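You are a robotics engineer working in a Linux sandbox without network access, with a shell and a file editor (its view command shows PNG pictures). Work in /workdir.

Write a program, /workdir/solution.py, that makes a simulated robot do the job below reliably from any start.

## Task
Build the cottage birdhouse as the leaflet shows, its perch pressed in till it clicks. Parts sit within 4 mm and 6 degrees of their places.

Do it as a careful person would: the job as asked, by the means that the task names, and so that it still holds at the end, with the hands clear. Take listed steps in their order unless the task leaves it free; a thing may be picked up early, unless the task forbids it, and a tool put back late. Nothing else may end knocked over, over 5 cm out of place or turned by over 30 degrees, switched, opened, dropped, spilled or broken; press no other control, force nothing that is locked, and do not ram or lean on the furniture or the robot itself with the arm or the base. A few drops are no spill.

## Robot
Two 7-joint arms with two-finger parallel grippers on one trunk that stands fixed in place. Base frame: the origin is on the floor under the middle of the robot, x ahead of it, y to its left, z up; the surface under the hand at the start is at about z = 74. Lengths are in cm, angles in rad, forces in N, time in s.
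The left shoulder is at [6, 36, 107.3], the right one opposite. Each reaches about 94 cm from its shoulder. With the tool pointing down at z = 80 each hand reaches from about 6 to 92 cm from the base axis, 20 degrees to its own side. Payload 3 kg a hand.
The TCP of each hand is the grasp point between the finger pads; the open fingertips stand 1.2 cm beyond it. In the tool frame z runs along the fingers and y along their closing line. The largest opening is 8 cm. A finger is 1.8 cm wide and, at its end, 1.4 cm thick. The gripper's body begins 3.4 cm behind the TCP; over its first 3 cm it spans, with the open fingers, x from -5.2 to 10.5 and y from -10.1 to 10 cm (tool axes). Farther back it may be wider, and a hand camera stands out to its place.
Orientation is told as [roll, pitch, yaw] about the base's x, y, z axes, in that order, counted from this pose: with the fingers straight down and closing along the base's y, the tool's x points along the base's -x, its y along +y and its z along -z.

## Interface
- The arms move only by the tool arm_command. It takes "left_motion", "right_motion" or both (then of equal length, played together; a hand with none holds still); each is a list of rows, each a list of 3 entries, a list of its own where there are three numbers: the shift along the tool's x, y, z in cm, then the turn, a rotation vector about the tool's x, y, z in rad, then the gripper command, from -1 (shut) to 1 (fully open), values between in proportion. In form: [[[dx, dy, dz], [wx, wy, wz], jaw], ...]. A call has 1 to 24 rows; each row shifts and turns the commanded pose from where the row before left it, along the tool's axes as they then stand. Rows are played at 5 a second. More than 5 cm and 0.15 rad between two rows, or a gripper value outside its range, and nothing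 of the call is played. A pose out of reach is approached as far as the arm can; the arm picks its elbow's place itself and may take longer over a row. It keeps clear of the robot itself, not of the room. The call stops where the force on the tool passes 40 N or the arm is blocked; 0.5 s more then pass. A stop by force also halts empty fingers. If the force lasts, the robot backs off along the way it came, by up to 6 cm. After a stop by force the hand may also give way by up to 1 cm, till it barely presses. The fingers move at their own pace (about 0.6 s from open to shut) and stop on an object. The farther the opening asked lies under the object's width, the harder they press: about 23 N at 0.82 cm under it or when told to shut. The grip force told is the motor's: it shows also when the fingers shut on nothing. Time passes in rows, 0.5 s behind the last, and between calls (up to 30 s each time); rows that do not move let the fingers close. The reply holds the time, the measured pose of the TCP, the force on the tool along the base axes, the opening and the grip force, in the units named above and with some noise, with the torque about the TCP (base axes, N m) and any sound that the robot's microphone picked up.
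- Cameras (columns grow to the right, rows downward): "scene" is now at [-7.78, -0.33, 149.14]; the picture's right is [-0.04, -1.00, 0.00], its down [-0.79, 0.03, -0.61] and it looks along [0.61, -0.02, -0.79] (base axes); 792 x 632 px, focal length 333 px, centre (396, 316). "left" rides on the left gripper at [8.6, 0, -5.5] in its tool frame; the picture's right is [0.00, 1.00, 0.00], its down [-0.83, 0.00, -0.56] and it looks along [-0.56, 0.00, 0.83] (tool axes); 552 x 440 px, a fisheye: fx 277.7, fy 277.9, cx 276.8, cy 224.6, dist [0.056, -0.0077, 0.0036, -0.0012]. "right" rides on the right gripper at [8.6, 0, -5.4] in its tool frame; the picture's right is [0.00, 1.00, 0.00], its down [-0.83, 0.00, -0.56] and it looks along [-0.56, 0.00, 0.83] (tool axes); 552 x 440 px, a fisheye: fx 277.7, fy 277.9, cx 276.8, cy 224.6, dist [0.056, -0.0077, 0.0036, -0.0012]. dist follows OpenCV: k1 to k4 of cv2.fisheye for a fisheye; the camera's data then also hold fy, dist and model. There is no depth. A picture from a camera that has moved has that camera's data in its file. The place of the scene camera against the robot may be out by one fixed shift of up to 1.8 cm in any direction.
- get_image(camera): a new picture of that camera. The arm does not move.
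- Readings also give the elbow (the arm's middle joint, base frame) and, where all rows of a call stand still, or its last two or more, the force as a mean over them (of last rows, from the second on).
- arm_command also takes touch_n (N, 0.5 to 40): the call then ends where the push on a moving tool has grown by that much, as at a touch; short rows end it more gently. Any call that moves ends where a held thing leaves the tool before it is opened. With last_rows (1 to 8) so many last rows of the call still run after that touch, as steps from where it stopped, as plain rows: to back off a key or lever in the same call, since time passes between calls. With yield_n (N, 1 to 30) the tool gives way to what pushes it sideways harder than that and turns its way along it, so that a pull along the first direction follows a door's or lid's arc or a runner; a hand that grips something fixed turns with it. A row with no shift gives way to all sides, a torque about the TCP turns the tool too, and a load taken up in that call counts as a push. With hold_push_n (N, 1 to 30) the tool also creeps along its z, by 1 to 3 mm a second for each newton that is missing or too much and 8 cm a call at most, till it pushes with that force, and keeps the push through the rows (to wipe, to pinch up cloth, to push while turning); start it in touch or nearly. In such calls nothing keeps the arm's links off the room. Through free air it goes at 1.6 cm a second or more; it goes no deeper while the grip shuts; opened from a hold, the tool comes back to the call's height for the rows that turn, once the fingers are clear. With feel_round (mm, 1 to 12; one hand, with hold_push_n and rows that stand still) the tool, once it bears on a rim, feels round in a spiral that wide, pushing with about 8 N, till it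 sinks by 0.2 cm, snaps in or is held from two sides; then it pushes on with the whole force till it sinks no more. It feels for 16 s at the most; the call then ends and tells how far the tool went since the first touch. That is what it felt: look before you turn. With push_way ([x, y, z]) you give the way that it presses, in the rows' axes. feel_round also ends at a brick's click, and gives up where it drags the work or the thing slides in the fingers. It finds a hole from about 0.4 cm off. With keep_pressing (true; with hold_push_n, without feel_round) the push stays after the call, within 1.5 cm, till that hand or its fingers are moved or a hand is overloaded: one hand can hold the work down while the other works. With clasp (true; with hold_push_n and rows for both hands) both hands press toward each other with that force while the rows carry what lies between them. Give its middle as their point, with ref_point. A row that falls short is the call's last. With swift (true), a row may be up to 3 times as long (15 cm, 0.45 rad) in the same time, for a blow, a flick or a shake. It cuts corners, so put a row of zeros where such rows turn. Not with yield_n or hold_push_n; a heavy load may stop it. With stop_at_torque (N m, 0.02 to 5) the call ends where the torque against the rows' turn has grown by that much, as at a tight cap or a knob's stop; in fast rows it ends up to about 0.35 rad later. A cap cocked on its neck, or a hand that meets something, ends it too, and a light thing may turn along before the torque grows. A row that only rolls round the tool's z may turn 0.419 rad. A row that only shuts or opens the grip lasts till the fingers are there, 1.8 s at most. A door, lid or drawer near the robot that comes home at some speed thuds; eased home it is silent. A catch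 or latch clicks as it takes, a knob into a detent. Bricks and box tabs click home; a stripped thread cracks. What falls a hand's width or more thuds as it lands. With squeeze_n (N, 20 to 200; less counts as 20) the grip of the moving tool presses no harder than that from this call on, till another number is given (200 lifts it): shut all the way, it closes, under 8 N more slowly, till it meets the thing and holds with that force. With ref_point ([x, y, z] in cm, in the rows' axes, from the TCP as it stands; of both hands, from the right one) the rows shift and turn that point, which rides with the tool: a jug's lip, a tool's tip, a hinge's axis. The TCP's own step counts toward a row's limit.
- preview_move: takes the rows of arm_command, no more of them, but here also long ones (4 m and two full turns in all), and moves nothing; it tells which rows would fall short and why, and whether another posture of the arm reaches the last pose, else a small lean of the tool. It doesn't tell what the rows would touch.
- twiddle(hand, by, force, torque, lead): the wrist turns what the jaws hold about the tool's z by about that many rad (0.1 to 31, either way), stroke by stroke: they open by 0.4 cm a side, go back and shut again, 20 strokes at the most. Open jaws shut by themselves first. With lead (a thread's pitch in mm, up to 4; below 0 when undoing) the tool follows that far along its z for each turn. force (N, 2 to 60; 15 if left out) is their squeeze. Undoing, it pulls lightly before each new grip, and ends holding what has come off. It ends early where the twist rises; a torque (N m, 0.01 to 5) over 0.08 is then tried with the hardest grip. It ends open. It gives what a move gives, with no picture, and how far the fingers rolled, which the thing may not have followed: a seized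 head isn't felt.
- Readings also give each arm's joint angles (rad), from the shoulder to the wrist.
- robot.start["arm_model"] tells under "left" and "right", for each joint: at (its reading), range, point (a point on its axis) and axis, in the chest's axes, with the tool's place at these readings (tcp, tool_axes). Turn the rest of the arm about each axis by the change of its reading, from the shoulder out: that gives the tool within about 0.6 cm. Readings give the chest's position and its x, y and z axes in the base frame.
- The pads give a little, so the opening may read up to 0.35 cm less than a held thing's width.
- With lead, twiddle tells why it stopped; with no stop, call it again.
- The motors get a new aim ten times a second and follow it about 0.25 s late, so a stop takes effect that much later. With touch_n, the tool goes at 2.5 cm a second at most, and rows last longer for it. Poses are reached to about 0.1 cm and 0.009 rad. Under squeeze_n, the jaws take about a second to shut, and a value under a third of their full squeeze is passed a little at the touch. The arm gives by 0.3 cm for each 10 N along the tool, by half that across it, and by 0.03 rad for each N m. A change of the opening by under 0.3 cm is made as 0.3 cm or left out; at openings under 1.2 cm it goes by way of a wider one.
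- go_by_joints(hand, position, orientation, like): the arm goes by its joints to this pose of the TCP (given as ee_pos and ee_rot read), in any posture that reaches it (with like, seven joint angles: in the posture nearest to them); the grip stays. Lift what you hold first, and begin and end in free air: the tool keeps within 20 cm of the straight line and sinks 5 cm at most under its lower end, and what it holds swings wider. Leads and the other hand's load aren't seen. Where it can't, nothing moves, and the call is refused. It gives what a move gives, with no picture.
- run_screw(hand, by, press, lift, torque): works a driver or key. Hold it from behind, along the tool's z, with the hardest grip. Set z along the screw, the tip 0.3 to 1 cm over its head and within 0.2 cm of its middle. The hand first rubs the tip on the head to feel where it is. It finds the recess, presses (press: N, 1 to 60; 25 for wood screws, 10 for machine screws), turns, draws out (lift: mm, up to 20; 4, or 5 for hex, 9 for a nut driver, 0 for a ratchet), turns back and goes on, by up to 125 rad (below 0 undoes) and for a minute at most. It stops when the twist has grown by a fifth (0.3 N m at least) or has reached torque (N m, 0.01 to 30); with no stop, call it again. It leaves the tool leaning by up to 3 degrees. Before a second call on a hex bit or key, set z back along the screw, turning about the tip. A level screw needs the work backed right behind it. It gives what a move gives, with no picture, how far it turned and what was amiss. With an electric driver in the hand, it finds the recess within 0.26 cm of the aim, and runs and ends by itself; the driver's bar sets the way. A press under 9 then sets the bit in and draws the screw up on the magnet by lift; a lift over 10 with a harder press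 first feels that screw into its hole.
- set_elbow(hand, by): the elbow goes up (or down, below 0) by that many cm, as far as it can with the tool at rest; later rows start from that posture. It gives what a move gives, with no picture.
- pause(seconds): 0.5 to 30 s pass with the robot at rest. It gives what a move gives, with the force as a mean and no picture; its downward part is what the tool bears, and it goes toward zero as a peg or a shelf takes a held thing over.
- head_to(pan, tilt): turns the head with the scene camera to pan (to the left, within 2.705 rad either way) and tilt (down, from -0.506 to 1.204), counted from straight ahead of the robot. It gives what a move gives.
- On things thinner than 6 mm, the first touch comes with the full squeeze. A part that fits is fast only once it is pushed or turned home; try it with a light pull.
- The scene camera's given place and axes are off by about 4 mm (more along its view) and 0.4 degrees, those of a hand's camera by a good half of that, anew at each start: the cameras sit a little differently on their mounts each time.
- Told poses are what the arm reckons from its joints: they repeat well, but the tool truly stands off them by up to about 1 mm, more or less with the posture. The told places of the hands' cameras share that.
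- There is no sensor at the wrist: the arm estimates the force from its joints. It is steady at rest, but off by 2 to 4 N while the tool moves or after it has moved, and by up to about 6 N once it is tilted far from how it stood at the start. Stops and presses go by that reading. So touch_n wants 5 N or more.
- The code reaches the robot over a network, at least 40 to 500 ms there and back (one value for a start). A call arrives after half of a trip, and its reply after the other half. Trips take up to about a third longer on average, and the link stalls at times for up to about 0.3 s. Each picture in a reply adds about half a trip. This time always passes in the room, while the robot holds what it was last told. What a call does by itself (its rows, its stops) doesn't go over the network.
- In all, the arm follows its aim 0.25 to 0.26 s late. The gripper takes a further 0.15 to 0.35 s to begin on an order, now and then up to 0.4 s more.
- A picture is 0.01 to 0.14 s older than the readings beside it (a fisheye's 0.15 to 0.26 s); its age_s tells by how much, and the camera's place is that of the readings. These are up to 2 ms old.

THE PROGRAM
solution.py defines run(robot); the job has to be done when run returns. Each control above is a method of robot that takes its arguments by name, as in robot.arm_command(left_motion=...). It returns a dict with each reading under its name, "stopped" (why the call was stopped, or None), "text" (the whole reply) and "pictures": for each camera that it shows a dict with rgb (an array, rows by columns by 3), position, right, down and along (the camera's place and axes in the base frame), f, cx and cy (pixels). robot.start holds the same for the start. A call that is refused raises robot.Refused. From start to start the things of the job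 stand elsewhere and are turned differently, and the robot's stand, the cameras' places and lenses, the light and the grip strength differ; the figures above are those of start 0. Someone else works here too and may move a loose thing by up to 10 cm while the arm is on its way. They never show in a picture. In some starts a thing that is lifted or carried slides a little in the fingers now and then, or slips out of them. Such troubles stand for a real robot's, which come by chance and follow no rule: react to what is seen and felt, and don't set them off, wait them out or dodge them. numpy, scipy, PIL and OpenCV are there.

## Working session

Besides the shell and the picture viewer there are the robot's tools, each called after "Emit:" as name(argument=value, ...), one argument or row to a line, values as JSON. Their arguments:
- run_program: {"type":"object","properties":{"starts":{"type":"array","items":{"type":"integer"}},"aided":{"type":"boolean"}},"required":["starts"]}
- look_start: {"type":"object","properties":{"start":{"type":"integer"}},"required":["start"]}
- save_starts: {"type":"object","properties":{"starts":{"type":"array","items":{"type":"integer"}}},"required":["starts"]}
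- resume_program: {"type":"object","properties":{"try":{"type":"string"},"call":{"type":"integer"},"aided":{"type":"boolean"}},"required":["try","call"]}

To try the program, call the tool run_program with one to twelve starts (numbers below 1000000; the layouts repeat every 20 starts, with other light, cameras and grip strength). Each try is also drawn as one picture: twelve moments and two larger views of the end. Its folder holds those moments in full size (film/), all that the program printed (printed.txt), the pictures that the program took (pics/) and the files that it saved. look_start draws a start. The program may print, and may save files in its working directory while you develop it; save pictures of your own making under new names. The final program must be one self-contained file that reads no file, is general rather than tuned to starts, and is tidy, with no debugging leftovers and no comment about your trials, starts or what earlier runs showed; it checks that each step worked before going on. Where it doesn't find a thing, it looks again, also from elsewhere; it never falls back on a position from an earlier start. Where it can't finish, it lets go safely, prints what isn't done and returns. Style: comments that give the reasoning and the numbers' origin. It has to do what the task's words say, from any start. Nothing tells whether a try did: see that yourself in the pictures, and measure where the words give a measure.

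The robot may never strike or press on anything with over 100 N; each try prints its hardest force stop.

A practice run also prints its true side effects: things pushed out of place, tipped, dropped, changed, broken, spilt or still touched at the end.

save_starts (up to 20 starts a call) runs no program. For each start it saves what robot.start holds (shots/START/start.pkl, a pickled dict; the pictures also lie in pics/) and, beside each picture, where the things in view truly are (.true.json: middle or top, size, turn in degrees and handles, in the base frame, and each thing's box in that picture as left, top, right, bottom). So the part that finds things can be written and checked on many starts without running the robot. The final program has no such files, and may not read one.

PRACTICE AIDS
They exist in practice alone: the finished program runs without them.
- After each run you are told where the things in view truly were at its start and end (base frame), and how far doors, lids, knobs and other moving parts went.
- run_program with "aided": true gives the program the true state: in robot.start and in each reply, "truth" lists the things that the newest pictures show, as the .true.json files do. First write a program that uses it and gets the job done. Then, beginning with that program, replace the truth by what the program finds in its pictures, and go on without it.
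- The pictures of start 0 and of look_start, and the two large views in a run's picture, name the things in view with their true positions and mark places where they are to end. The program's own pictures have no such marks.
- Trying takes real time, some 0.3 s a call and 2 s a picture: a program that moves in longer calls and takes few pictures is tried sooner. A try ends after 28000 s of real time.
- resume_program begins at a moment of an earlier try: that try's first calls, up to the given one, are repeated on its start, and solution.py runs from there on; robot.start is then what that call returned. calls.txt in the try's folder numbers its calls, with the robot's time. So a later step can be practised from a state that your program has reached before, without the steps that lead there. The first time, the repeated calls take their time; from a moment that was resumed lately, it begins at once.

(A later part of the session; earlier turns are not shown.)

Emit:
run_program(
  starts=[317,327,214,203,337,343],
  aided=true,
)

```text
start 317: the program ran to its end; ended at 1422 s after 678 calls; force stops 0; side effects: none; picture: runs/041_start317/film.png
truly, at the start (base frame, cm): birdhouse base middle [64.2, -24.2, 75.1], turned 173.0 degrees; nest plug middle [56.3, -65.5, 75.5], turned -49.0 degrees; seed cake middle [36.4, -53.1, 75.5], turned -92.0 degrees; corner post middle [47.2, 25.4, 80.8], turned -100.0 degrees; corner post middle [52.9, 24.4, 80.8], turned -100.0 degrees; corner post middle [58.6, 23.4, 80.8], turned -100.0 degrees; corner post middle [64.4, 22.4, 80.8], turned -100.0 degrees; window wall middle [40.7, 4.4, 80.3], turned -78.0 degrees; window wall middle [46.5, 5.7, 80.3], turned -78.0 degrees; entrance wall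 middle [52.0, 6.8, 82.9], turned -78.0 degrees; gable wall middle [58.0, 8.1, 82.9], turned -78.0 degrees; picket fence middle [41.3, -38.7, 77.4], turned -89.0 degrees; picket fence middle [46.5, -38.5, 77.4], turned -89.0 degrees; birdhouse roof middle [68.1, -49.4, 79.0], turned 57.0 degrees; carved finch middle [34.2, -33.2, 74.9], turned 75.0 degrees; perch middle [47.9, -22.2, 74.6], turned -74.0 degrees
truly, at the end (base frame, cm): birdhouse base middle [53.1, -13.1, 75.1], turned -90.0 degrees; nest plug middle [55.6, -13.1, 76.3], turned 28.0 degrees; seed cake middle [45.3, -13.0, 76.3], turned -137.0 degrees; corner post middle [60.6, -18.7, 80.8], turned 180.0 degrees; corner post middle [60.6, -7.6, 80.8], turned 178.0 degrees; corner post middle [50.5, -18.6, 80.8], turned 180.0 degrees; corner post middle [50.6, -7.6, 80.8], turned 179.0 degrees; window wall middle [55.6, -18.6, 81.7], turned 179.0 degrees; window wall middle [55.6, -7.6, 81.7], turned 179.0 degrees; entrance wall middle [50.1, -13.2, 84.3], turned -90.0 degrees; gable wall middle [60.6, -13.2, 84.3], turned -90.0 degrees; picket fence middle [44.7, -19.0, 77.6], turned 90.0 degrees; picket fence middle [44.8, -7.0, 77.6], turned 90.0 degrees; birdhouse roof middle [55.7, -13.2, 90.0], turned 90.0 degrees; carved finch middle [55.7, -12.8, 96.4], turned -90.0 degrees; perch middle [47.8, -13.1, 82.2], turned -90.0 degrees
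roof: the roof has slipped out of the fingers
The birdhouse is built.

start 327: the program ran to its end; ended at 591 s after 232 calls; force stops 7, the hardest at 97 N; side effects: none; picture: runs/041_start327/film.png
truly, at the start (base frame, cm): birdhouse base middle [66.7, 4.7, 75.1], turned -90.0 degrees; nest plug middle [59.7, -48.5, 75.5], turned 77.0 degrees; seed cake middle [46.0, -42.0, 75.5], turned -78.0 degrees; corner post middle [54.8, 38.7, 80.8], turned -69.0 degrees; corner post middle [60.2, 40.8, 80.8], turned -69.0 degrees; corner post middle [65.6, 43.0, 80.8], turned -69.0 degrees; corner post middle [71.0, 45.1, 80.8], turned -69.0 degrees; window wall middle [61.8, 26.1, 80.3], turned -94.0 degrees; window wall middle [67.7, 25.7, 80.3], turned -94.0 degrees; entrance wall middle [73.3, 25.3, 82.9], turned -94.0 degrees; gable wall middle [79.4, 25.0, 82.9], turned -94.0 degrees; picket fence middle [47.3, -25.4, 77.4], turned -76.0 degrees; picket fence middle [52.4, -24.1, 77.4], turned -76.0 degrees; birdhouse roof middle [69.1, -22.3, 79.0], turned 6.0 degrees; carved finch middle [51.3, -5.9, 74.9], turned -119.0 degrees; perch middle [61.9, -9.2, 74.6], turned -107.0 degrees
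truly, at the end (base frame, cm): birdhouse base middle [66.7, 4.7, 75.1], turned -90.0 degrees; nest plug middle [59.7, -48.5, 75.5], turned 77.0 degrees; seed cake middle [46.0, -42.0, 75.5], turned -78.0 degrees; corner post middle [54.8, 38.7, 80.8], turned -69.0 degrees; corner post middle [60.2, 40.8, 80.8], turned -69.0 degrees; corner post middle [65.6, 43.0, 80.8], turned -69.0 degrees; corner post middle [71.0, 45.1, 80.8], turned -69.0 degrees; window wall middle [61.8, 26.1, 80.3], turned -94.0 degrees; window wall middle [67.7, 25.7, 80.3], turned -94.0 degrees; entrance wall middle [73.3, 25.3, 82.9], turned -94.0 degrees; gable wall middle [79.4, 25.0, 82.9], turned -94.0 degrees; picket fence middle [47.3, -25.4, 77.4], turned -76.0 degrees; picket fence middle [52.4, -24.1, 77.4], turned -76.0 degrees; birdhouse roof middle [76.0, -29.6, 79.0], turned 13.0 degrees; carved finch middle [47.9, 15.0, 74.9], turned -180.0 degrees; perch middle [61.5, -9.6, 74.6], turned -104.0 degrees
base: the right hand fell 3.5 cm and 0.06 rad short: stopped in row 7 (right hand): the force on the tool pass
base: the right hand fell 3.8 cm and 0.00 rad short: stopped in row 6 (right hand): the force on the tool pass
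base: the right hand fell 3.2 cm and 0.10 rad short: stopped in row 7 (right hand): the force on the tool pass
base: the right hand fell 3.6 cm and 0.01 rad short: stopped in row 5 (right hand): the force on the tool pass
base: the right hand fell 3.7 cm and 0.01 rad short: stopped in row 5 (right hand): the force on the tool pass
base: the right hand fell 3.7 cm and 0.01 rad short: stopped in row 6 (right hand): the force on the tool pass
base: the right hand fell 2.7 cm and 0.13 rad short: stopped in row 7 (right hand): the force on the tool pass
Not done: base, seed cake, nest plug, corner post 1, corner post 2, corner post 3, corner post 4, gable wall,

start 214: the program ran to its end; ended at 1824 s after 840 calls; force stops 0; side effects: none; picture: runs/041_start214/film.png
truly, at the start (base frame, cm): birdhouse base middle [68.1, -7.1, 75.1], turned -5.0 degrees; nest plug middle [42.9, -57.3, 75.5], turned 137.0 degrees; seed cake middle [44.7, -49.5, 75.5], turned -93.0 degrees; corner post middle [44.2, 31.7, 80.8], turned -103.0 degrees; corner post middle [49.8, 30.4, 80.8], turned -103.0 degrees; corner post middle [55.5, 29.1, 80.8], turned -103.0 degrees; corner post middle [61.1, 27.8, 80.8], turned -103.0 degrees; window wall middle [54.1, 13.7, 80.3], turned -83.0 degrees; window wall middle [60.1, 14.4, 80.3], turned -83.0 degrees; entrance wall middle [65.6, 15.1, 82.9], turned -83.0 degrees; gable wall middle [71.7, 15.8, 82.9], turned -83.0 degrees; picket fence middle [54.6, -39.7, 77.4], turned -91.0 degrees; picket fence middle [59.8, -39.8, 77.4], turned -91.0 degrees; birdhouse roof middle [77.6, -50.4, 79.0], turned 65.0 degrees; carved finch middle [71.1, -24.1, 74.9], turned -169.0 degrees; perch middle [50.0, -16.1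, 74.6], turned -84.0 degrees
truly, at the end (base frame, cm): birdhouse base middle [53.0, -5.1, 75.1], turned -91.0 degrees; nest plug middle [55.5, -5.2, 76.3], turned 122.0 degrees; seed cake middle [45.3, -5.0, 76.3], turned -75.0 degrees; corner post middle [50.6, 0.4, 80.8], turned -179.0 degrees; corner post middle [50.4, -10.6, 80.8], turned 178.0 degrees; corner post middle [60.6, 0.3, 80.8], turned 177.0 degrees; corner post middle [60.5, -10.7, 80.8], turned -179.0 degrees; window wall middle [55.5, -10.6, 81.7], turned 179.0 degrees; window wall middle [55.6, 0.4, 81.7], turned 180.0 degrees; entrance wall middle [50.1, -5.0, 84.3], turned -91.0 degrees; gable wall middle [60.6, -5.2, 84.3], turned -91.0 degrees; picket fence middle [44.6, -11.0, 77.6], turned 89.0 degrees; picket fence middle [44.7, 1.0, 77.6], turned 89.0 degrees; birdhouse roof middle [55.7, -5.1, 90.0], turned 89.0 degrees; carved finch middle [55.7, -4.7, 96.4], turned -91.0 degrees; perch middle [47.8, -5.0, 82.2], turned -91.0 degrees
picket fence 2: the picket fence does not go in
finch: there is no way to take the finch
The birdhouse is built.

start 203: the program ran to its end; ended at 1285 s after 632 calls; force stops 0; side effects: none; picture: runs/041_start203/film.png
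truly, at the start (base frame, cm): birdhouse base middle [61.3, -14.0, 75.1], turned 91.0 degrees; nest plug middle [52.1, -34.3, 75.5], turned -153.0 degrees; seed cake middle [54.2, -54.2, 75.5], turned 38.0 degrees; corner post middle [46.3, 34.1, 80.8], turned -107.0 degrees; corner post middle [51.9, 32.4, 80.8], turned -107.0 degrees; corner post middle [57.4, 30.7, 80.8], turned -107.0 degrees; corner post middle [63.0, 29.0, 80.8], turned -107.0 degrees; window wall middle [46.9, 15.5, 80.3], turned -104.0 degrees; window wall middle [52.8, 14.0, 80.3], turned -104.0 degrees; entrance wall middle [58.1, 12.7, 82.9], turned -104.0 degrees; gable wall middle [64.1, 11.2, 82.9], turned -104.0 degrees; picket fence middle [38.0, -33.7, 77.4], turned -89.0 degrees; picket fence middle [43.2, -33.7, 77.4], turned -89.0 degrees; birdhouse roof middle [69.2, -41.6, 79.0], turned -162.0 degrees; carved finch middle [43.9, -3.1, 74.9], turned -100.0 degrees; perch middle [39.7, -13.0, 74.6], turned -79.0 degrees
truly, at the end (base frame, cm): birdhouse base middle [55.2, -8.9, 75.1], turned -90.0 degrees; seed cake middle [47.5, -8.9, 76.3], turned 104.0 degrees; corner post middle [62.7, -14.4, 80.8], turned -179.0 degrees; corner post middle [52.7, -14.4, 80.8], turned -180.0 degrees; corner post middle [52.7, -3.4, 80.8], turned -180.0 degrees; window wall middle [57.8, -14.4, 81.7], turned 180.0 degrees; entrance wall middle [52.2, -8.9, 84.3], turned -90.0 degrees; picket fence middle [46.9, -15.0, 77.6], turned 90.0 degrees; picket fence middle [46.9, -3.0, 77.6], turned 90.0 degrees; birdhouse roof middle [57.7, -8.9, 90.0], turned -90.0 degrees; carved finch middle [57.7, -8.4, 96.4], turned -90.0 degrees; perch middle [50.0, -8.9, 82.2], turned -90.0 degrees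; trim rack middle [40.6, -37.0, 75.0], turned -89.0 degrees; post rack middle [54.7, 31.5, 75.1], turned -107.0 degrees
The birdhouse is built.

start 337: the program ran to its end; ended at 1380 s after 684 calls; force stops 0; side effects: none; picture: runs/041_start337/film.png
truly, at the start (base frame, cm): birdhouse base middle [64.2, -24.2, 75.1], turned 173.0 degrees; nest plug middle [56.3, -65.5, 75.5], turned -49.0 degrees; seed cake middle [36.4, -53.1, 75.5], turned -92.0 degrees; corner post middle [47.2, 25.4, 80.8], turned -100.0 degrees; corner post middle [52.9, 24.4, 80.8], turned -100.0 degrees; corner post middle [58.6, 23.4, 80.8], turned -100.0 degrees; corner post middle [64.4, 22.4, 80.8], turned -100.0 degrees; window wall middle [40.7, 4.4, 80.3], turned -78.0 degrees; window wall middle [46.5, 5.7, 80.3], turned -78.0 degrees; entrance wall middle [52.0, 6.8, 82.9], turned -78.0 degrees; gable wall middle [58.0, 8.1, 82.9], turned -78.0 degrees; picket fence middle [41.3, -38.7, 77.4], turned -89.0 degrees; picket fence middle [46.5, -38.5, 77.4], turned -89.0 degrees; birdhouse roof middle [68.1, -49.4, 79.0], turned 57.0 degrees; carved finch middle [34.2, -33.2, 74.9], turned 75.0 degrees; perch middle [47.9, -22.2, 74.6], turned -74.0 degrees
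truly, at the end (base frame, cm): birdhouse base middle [53.7, -13.2, 75.1], turned -90.0 degrees; nest plug middle [56.1, -13.2, 76.3], turned 32.0 degrees; seed cake middle [45.9, -13.2, 76.3], turned -138.0 degrees; corner post middle [61.2, -18.6, 80.8], turned -180.0 degrees; corner post middle [61.2, -7.6, 80.8], turned -180.0 degrees; corner post middle [51.2, -18.6, 80.8], turned 180.0 degrees; corner post middle [51.2, -7.7, 80.8], turned -180.0 degrees; window wall middle [56.1, -18.7, 81.7], turned -180.0 degrees; window wall middle [56.1, -7.6, 81.7], turned -179.0 degrees; entrance wall middle [50.7, -13.2, 84.3], turned -90.0 degrees; gable wall middle [61.2, -13.1, 84.3], turned -90.0 degrees; picket fence middle [45.4, -19.2, 77.6], turned 90.0 degrees; picket fence middle [45.4, -7.2, 77.6], turned 90.0 degrees; birdhouse roof middle [56.3, -13.1, 90.0], turned 90.0 degrees; carved finch middle [56.3, -12.8, 96.4], turned -90.0 degrees; perch middle [48.5, -13.2, 82.2], turned -90.0 degrees
perch: there is no clear way for the left hand
perch: there is no clear way for the left hand
perch: there is no clear way for the left hand
The birdhouse is built.

start 343: the program ran to its end; ended at 1260 s after 637 calls; force stops 0; side effects: none; picture: runs/041_start343/film.png
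truly, at the start (base frame, cm): birdhouse base middle [61.3, -14.0, 75.1], turned 91.0 degrees; nest plug middle [52.1, -34.3, 75.5], turned -153.0 degrees; seed cake middle [54.2, -54.2, 75.5], turned 38.0 degrees; corner post middle [46.3, 34.1, 80.8], turned -107.0 degrees; corner post middle [51.9, 32.4, 80.8], turned -107.0 degrees; corner post middle [57.4, 30.7, 80.8], turned -107.0 degrees; corner post middle [63.0, 29.0, 80.8], turned -107.0 degrees; window wall middle [46.9, 15.5, 80.3], turned -104.0 degrees; window wall middle [52.8, 14.0, 80.3], turned -104.0 degrees; entrance wall middle [58.1, 12.7, 82.9], turned -104.0 degrees; gable wall middle [64.1, 11.2, 82.9], turned -104.0 degrees; picket fence middle [38.0, -33.7, 77.4], turned -89.0 degrees; picket fence middle [43.2, -33.7, 77.4], turned -89.0 degrees; birdhouse roof middle [69.2, -41.6, 79.0], turned -162.0 degrees; carved finch middle [43.9, -3.1, 74.9], turned -100.0 degrees; perch middle [39.7, -13.0, 74.6], turned -79.0 degrees
truly, at the end (base frame, cm): birdhouse base middle [55.3, -7.0, 75.1], turned -90.0 degrees; seed cake middle [47.6, -7.1, 76.3], turned 106.0 degrees; corner post middle [62.8, -12.5, 80.8], turned -179.0 degrees; corner post middle [52.8, -12.5, 80.8], turned 180.0 degrees; corner post middle [52.8, -1.5, 80.8], turned -179.0 degrees; window wall middle [57.9, -12.5, 81.7], turned 180.0 degrees; entrance wall middle [52.4, -7.1, 84.3], turned -90.0 degrees; gable wall middle [62.8, -7.0, 84.3], turned -90.0 degrees; picket fence middle [47.0, -13.1, 77.6], turned 91.0 degrees; picket fence middle [47.0, -1.1, 77.6], turned -90.0 degrees; birdhouse roof middle [57.8, -7.0, 90.0], turned -90.0 degrees; carved finch middle [57.8, -6.6, 96.4], turned -89.0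 degrees; perch middle [50.1, -7.1, 82.2], turned -90.0 degrees; trim rack middle [40.6, -37.0, 75.0], turned -89.0 degrees; post rack middle [54.6, 31.5, 75.1], turned -107.0 degrees
The birdhouse is built.
```

```bash
cd /workdir; grep -v " fit \| calib" runs/041_start327/log.txt | cut -c1-230 | head -50; grep -v " fit \| calib" runs/037_start327/log.txt | cut -c1-160 | sed -n 3,22p
```

```text
== survey call 0 clock 0.0 0.0 cpu 1
   . locate 2 base 1.0 0.98 [2.95 2.95] True
== base call 43 clock 13.3 86.2 cpu 29
   . site [55. -1.] -90 ['finch', 'perch']
   . plan finch right 2.4 1 [50.424 -5.219 75.35 ] 150 90
   . locate 10 finch 0.78 0.96 [2.7  1.83 1.79 2.16 2.69 1.86 1.81 2.15] True
   . width finch 4.65 [-0.9  0.4  1.6] 43.5
   . locate 11 finch 0.78 0.94 [2.65 1.89 1.91 2.09 2.65 1.87 1.91 2.08] True
   . plan perch right 2.4 0 [61.506 -9.031 75.351] -19 135
   . locate 12 perch 0.9 0.91 [2.43 2.31 2.54 2.52 2.43 2.71 2.44 2.39 2.48 2.49 2.43 2.72] True
   . width perch 1.17 [0.2 0.8 1.4] 43.6
   . call 79 arm_command stopped: stopped in row 7 (right hand): the force on the tool passed its limit at 69 N (the readings are from after the stop); the commanded pose is now the measured one | []
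base: the right hand fell 3.5 cm and 0.06 rad short: stopped in row 7 (right hand): the force on the tool passed its limit at 69 N (the readings are from after the stop); the commanded pose is now the measured one
== base call 80 clock 100.5 199.4 cpu 48
   . call 85 arm_command stopped: stopped in row 10 (right hand): the force on the tool changed by as much as was asked; the commanded pose now lies on the row's line, as far along as the tool got | []
   . site [55. -1.] -90 ['perch']
   . plan perch right 2.3 0 [61.482 -9.083 75.356] -16 135
   . locate 13 perch 0.75 0.91 [2.45 2.2  2.33 2.4  2.36 2.57 2.44 2.37 2.39 2.4  2.41 2.57] True
   . width perch 1.17 [1.4 3.  1.3] 43.9
   . call 102 arm_command stopped: stopped in row 6 (right hand): the force on the tool passed its limit at 76 N (the readings are from after the stop); the commanded pose is now the measured one | []
base: the right hand fell 3.8 cm and 0.00 rad short: stopped in row 6 (right hand): the force on the tool passed its limit at 76 N (the readings are from after the stop); the commanded pose is now the measured one
== base call 103 clock 100.5 258.7 cpu 51
   . site [55. -1.] -90 ['perch']
   . plan perch right 2.3 0 [61.33  -9.242 75.357] -15 135
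   . locate 14 perch 0.92 0.9 [2.38 2.43 2.47 2.5  2.39 2.71 2.41 2.42 2.49 2.49 2.38 2.71] True
   . width perch 1.17 [-0.3  2.4  3.4] 44.2
   . call 126 arm_command stopped: stopped in row 7 (right hand): the force on the tool passed its limit at 88 N (the readings are from after the stop); the commanded pose is now the measured one | []
base: the right hand fell 3.2 cm and 0.10 rad short: stopped in row 7 (right hand): the force on the tool passed its limit at 88 N (the readings are from after the stop); the commanded pose is now the measured one
   . call 132 arm_command stopped: stopped in row 11 (right hand): the force on the tool changed by as much as was asked; the commanded pose now lies on the row's line, as far along as the tool got | []
== base call 134 clock 100.5 336.7 cpu 55
   . site [55. -1.] -90 ['perch']
   . plan perch right 2.4 0 [61.229 -9.258 75.355] -15 135
   . locate 15 perch 0.91 0.91 [2.72 2.37 2.55 2.48 2.52 2.72 2.72 2.5  2.54 2.48 2.51 2.73] True
   . width perch 1.17 [-1.   0.8  4. ] 43.8
   . call 149 arm_command stopped: stopped in row 5 (right hand): the force on the tool passed its limit at 76 N (the readings are from after the stop); the commanded pose is now the measured one | []
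base: the right hand fell 3.6 cm and 0.01 rad short: stopped in row 5 (right hand): the force on the tool passed its limit at 76 N (the readings are from after the stop); the commanded pose is now the measured one
== base call 150 clock 100.5 378.4 cpu 58
   . site [55. -1.] -90 ['perch']
   . plan perch right 2.4 0 [61.203 -9.486 75.356] -15 135
   . locate 16 perch 0.9 0.9 [2.71 2.43 2.49 2.52 2.46 2.69 2.71 2.43 2.49 2.52 2.46 2.69] True
   . width perch 1.12 [0.6 2.4 2.8] 43.6
   . call 173 arm_command stopped: stopped in row 5 (right hand): the force on the tool passed its limit at 65 N (the readings are from after the stop); the commanded pose is now the measured one | []
base: the right hand fell 3.7 cm and 0.01 rad short: stopped in row 5 (right hand): the force on the tool passed its limit at 65 N (the readings are from after the stop); the commanded pose is now the measured one
== base call 174 clock 100.5 438.0 cpu 61
   . site [55. -1.] -90 ['perch']
   . plan perch right 2.4 0 [61.255 -9.546 75.352] -15 135
   . locate 17 perch 0.87 0.91 [2.68 2.3  2.45 2.46 2.45 2.68 2.42 2.29 2.46 2.47 2.43 2.68] True
   . width perch 1.17 [-0.1  1.6  0.7] 43.5
   . call 197 arm_command stopped: stopped in row 6 (right hand): the force on the tool passed its limit at 52 N (the readings are from after the stop); the commanded pose is now the measured one | []
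base: the right hand fell 3.7 cm and 0.01 rad short: stopped in row 6 (right hand): the force on the tool passed its limit at 52 N (the readings are from after the stop); the commanded pose is now the measured one
== base call 44 clock 13.3 83.3 cpu 21
   . site [55. -1.] -90 ['finch', 'perch']
   . plan finch right 2.4 1 [50.438 -5.187 75.35 ] 151 90
   . locate 10 finch 0.78 0.96 [2.69 1.81 1.79 2.1  2.69 1.79 1.76 2.12] True
   . width finch 4.65 [-0.7  1.   0.5] 44.6
   . locate 11 finch 0.78 0.94 [2.66 1.87 1.85 2.1  2.66 1.87 1.85 2.1 ] True
   . plan perch right 2.4 0 [61.621 -9.072 75.351] -19 135
   . locate 12 perch 0.91 0.9 [2.38 2.27 2.45 2.43 2.38 2.7  2.39 2.28 2.44 2.42 2.41 2.69] True
   . width perch 1.17 [-0.1  1.   1.7] 44.2
   . locate 13 perch 0.95 0.87 [2.68 2.26 2.24 2.33 2.25 2.08 2.69 2.2  2.25 2.26 2.24 2.68] True
   . plan base right 1.3 0 [63.599  4.695 76.238] 90 90
   . locate 14 base 1.0 0.93 [2.85 2.85] True
   . width base 6.55 [-0.5  2.5  1.4] 44.2
   . locate 15 base 1.0 0.92 [2.83 2.21] True
== seed cake call 106 clock 94.1 236.0 cpu 36
   . plan seed cake right 3.7 3 [ 45.973 -42.06   76.85 ] -15 60
   . locate 16 seed cake 0.87 0.9 [2.68 2.29 2.66 2.29] True
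   . width seed cake 2.86 [0.2 1.4 0.6] 43.9
   . line_up [-0.001  0.039  0.001] [ 0.004 -0.004 -0.001]
   . call 130 arm_command stopped: stopped in row 20 (right hand): the force on the tool changed by as much as was asked; the commanded pose now lies on the row
```

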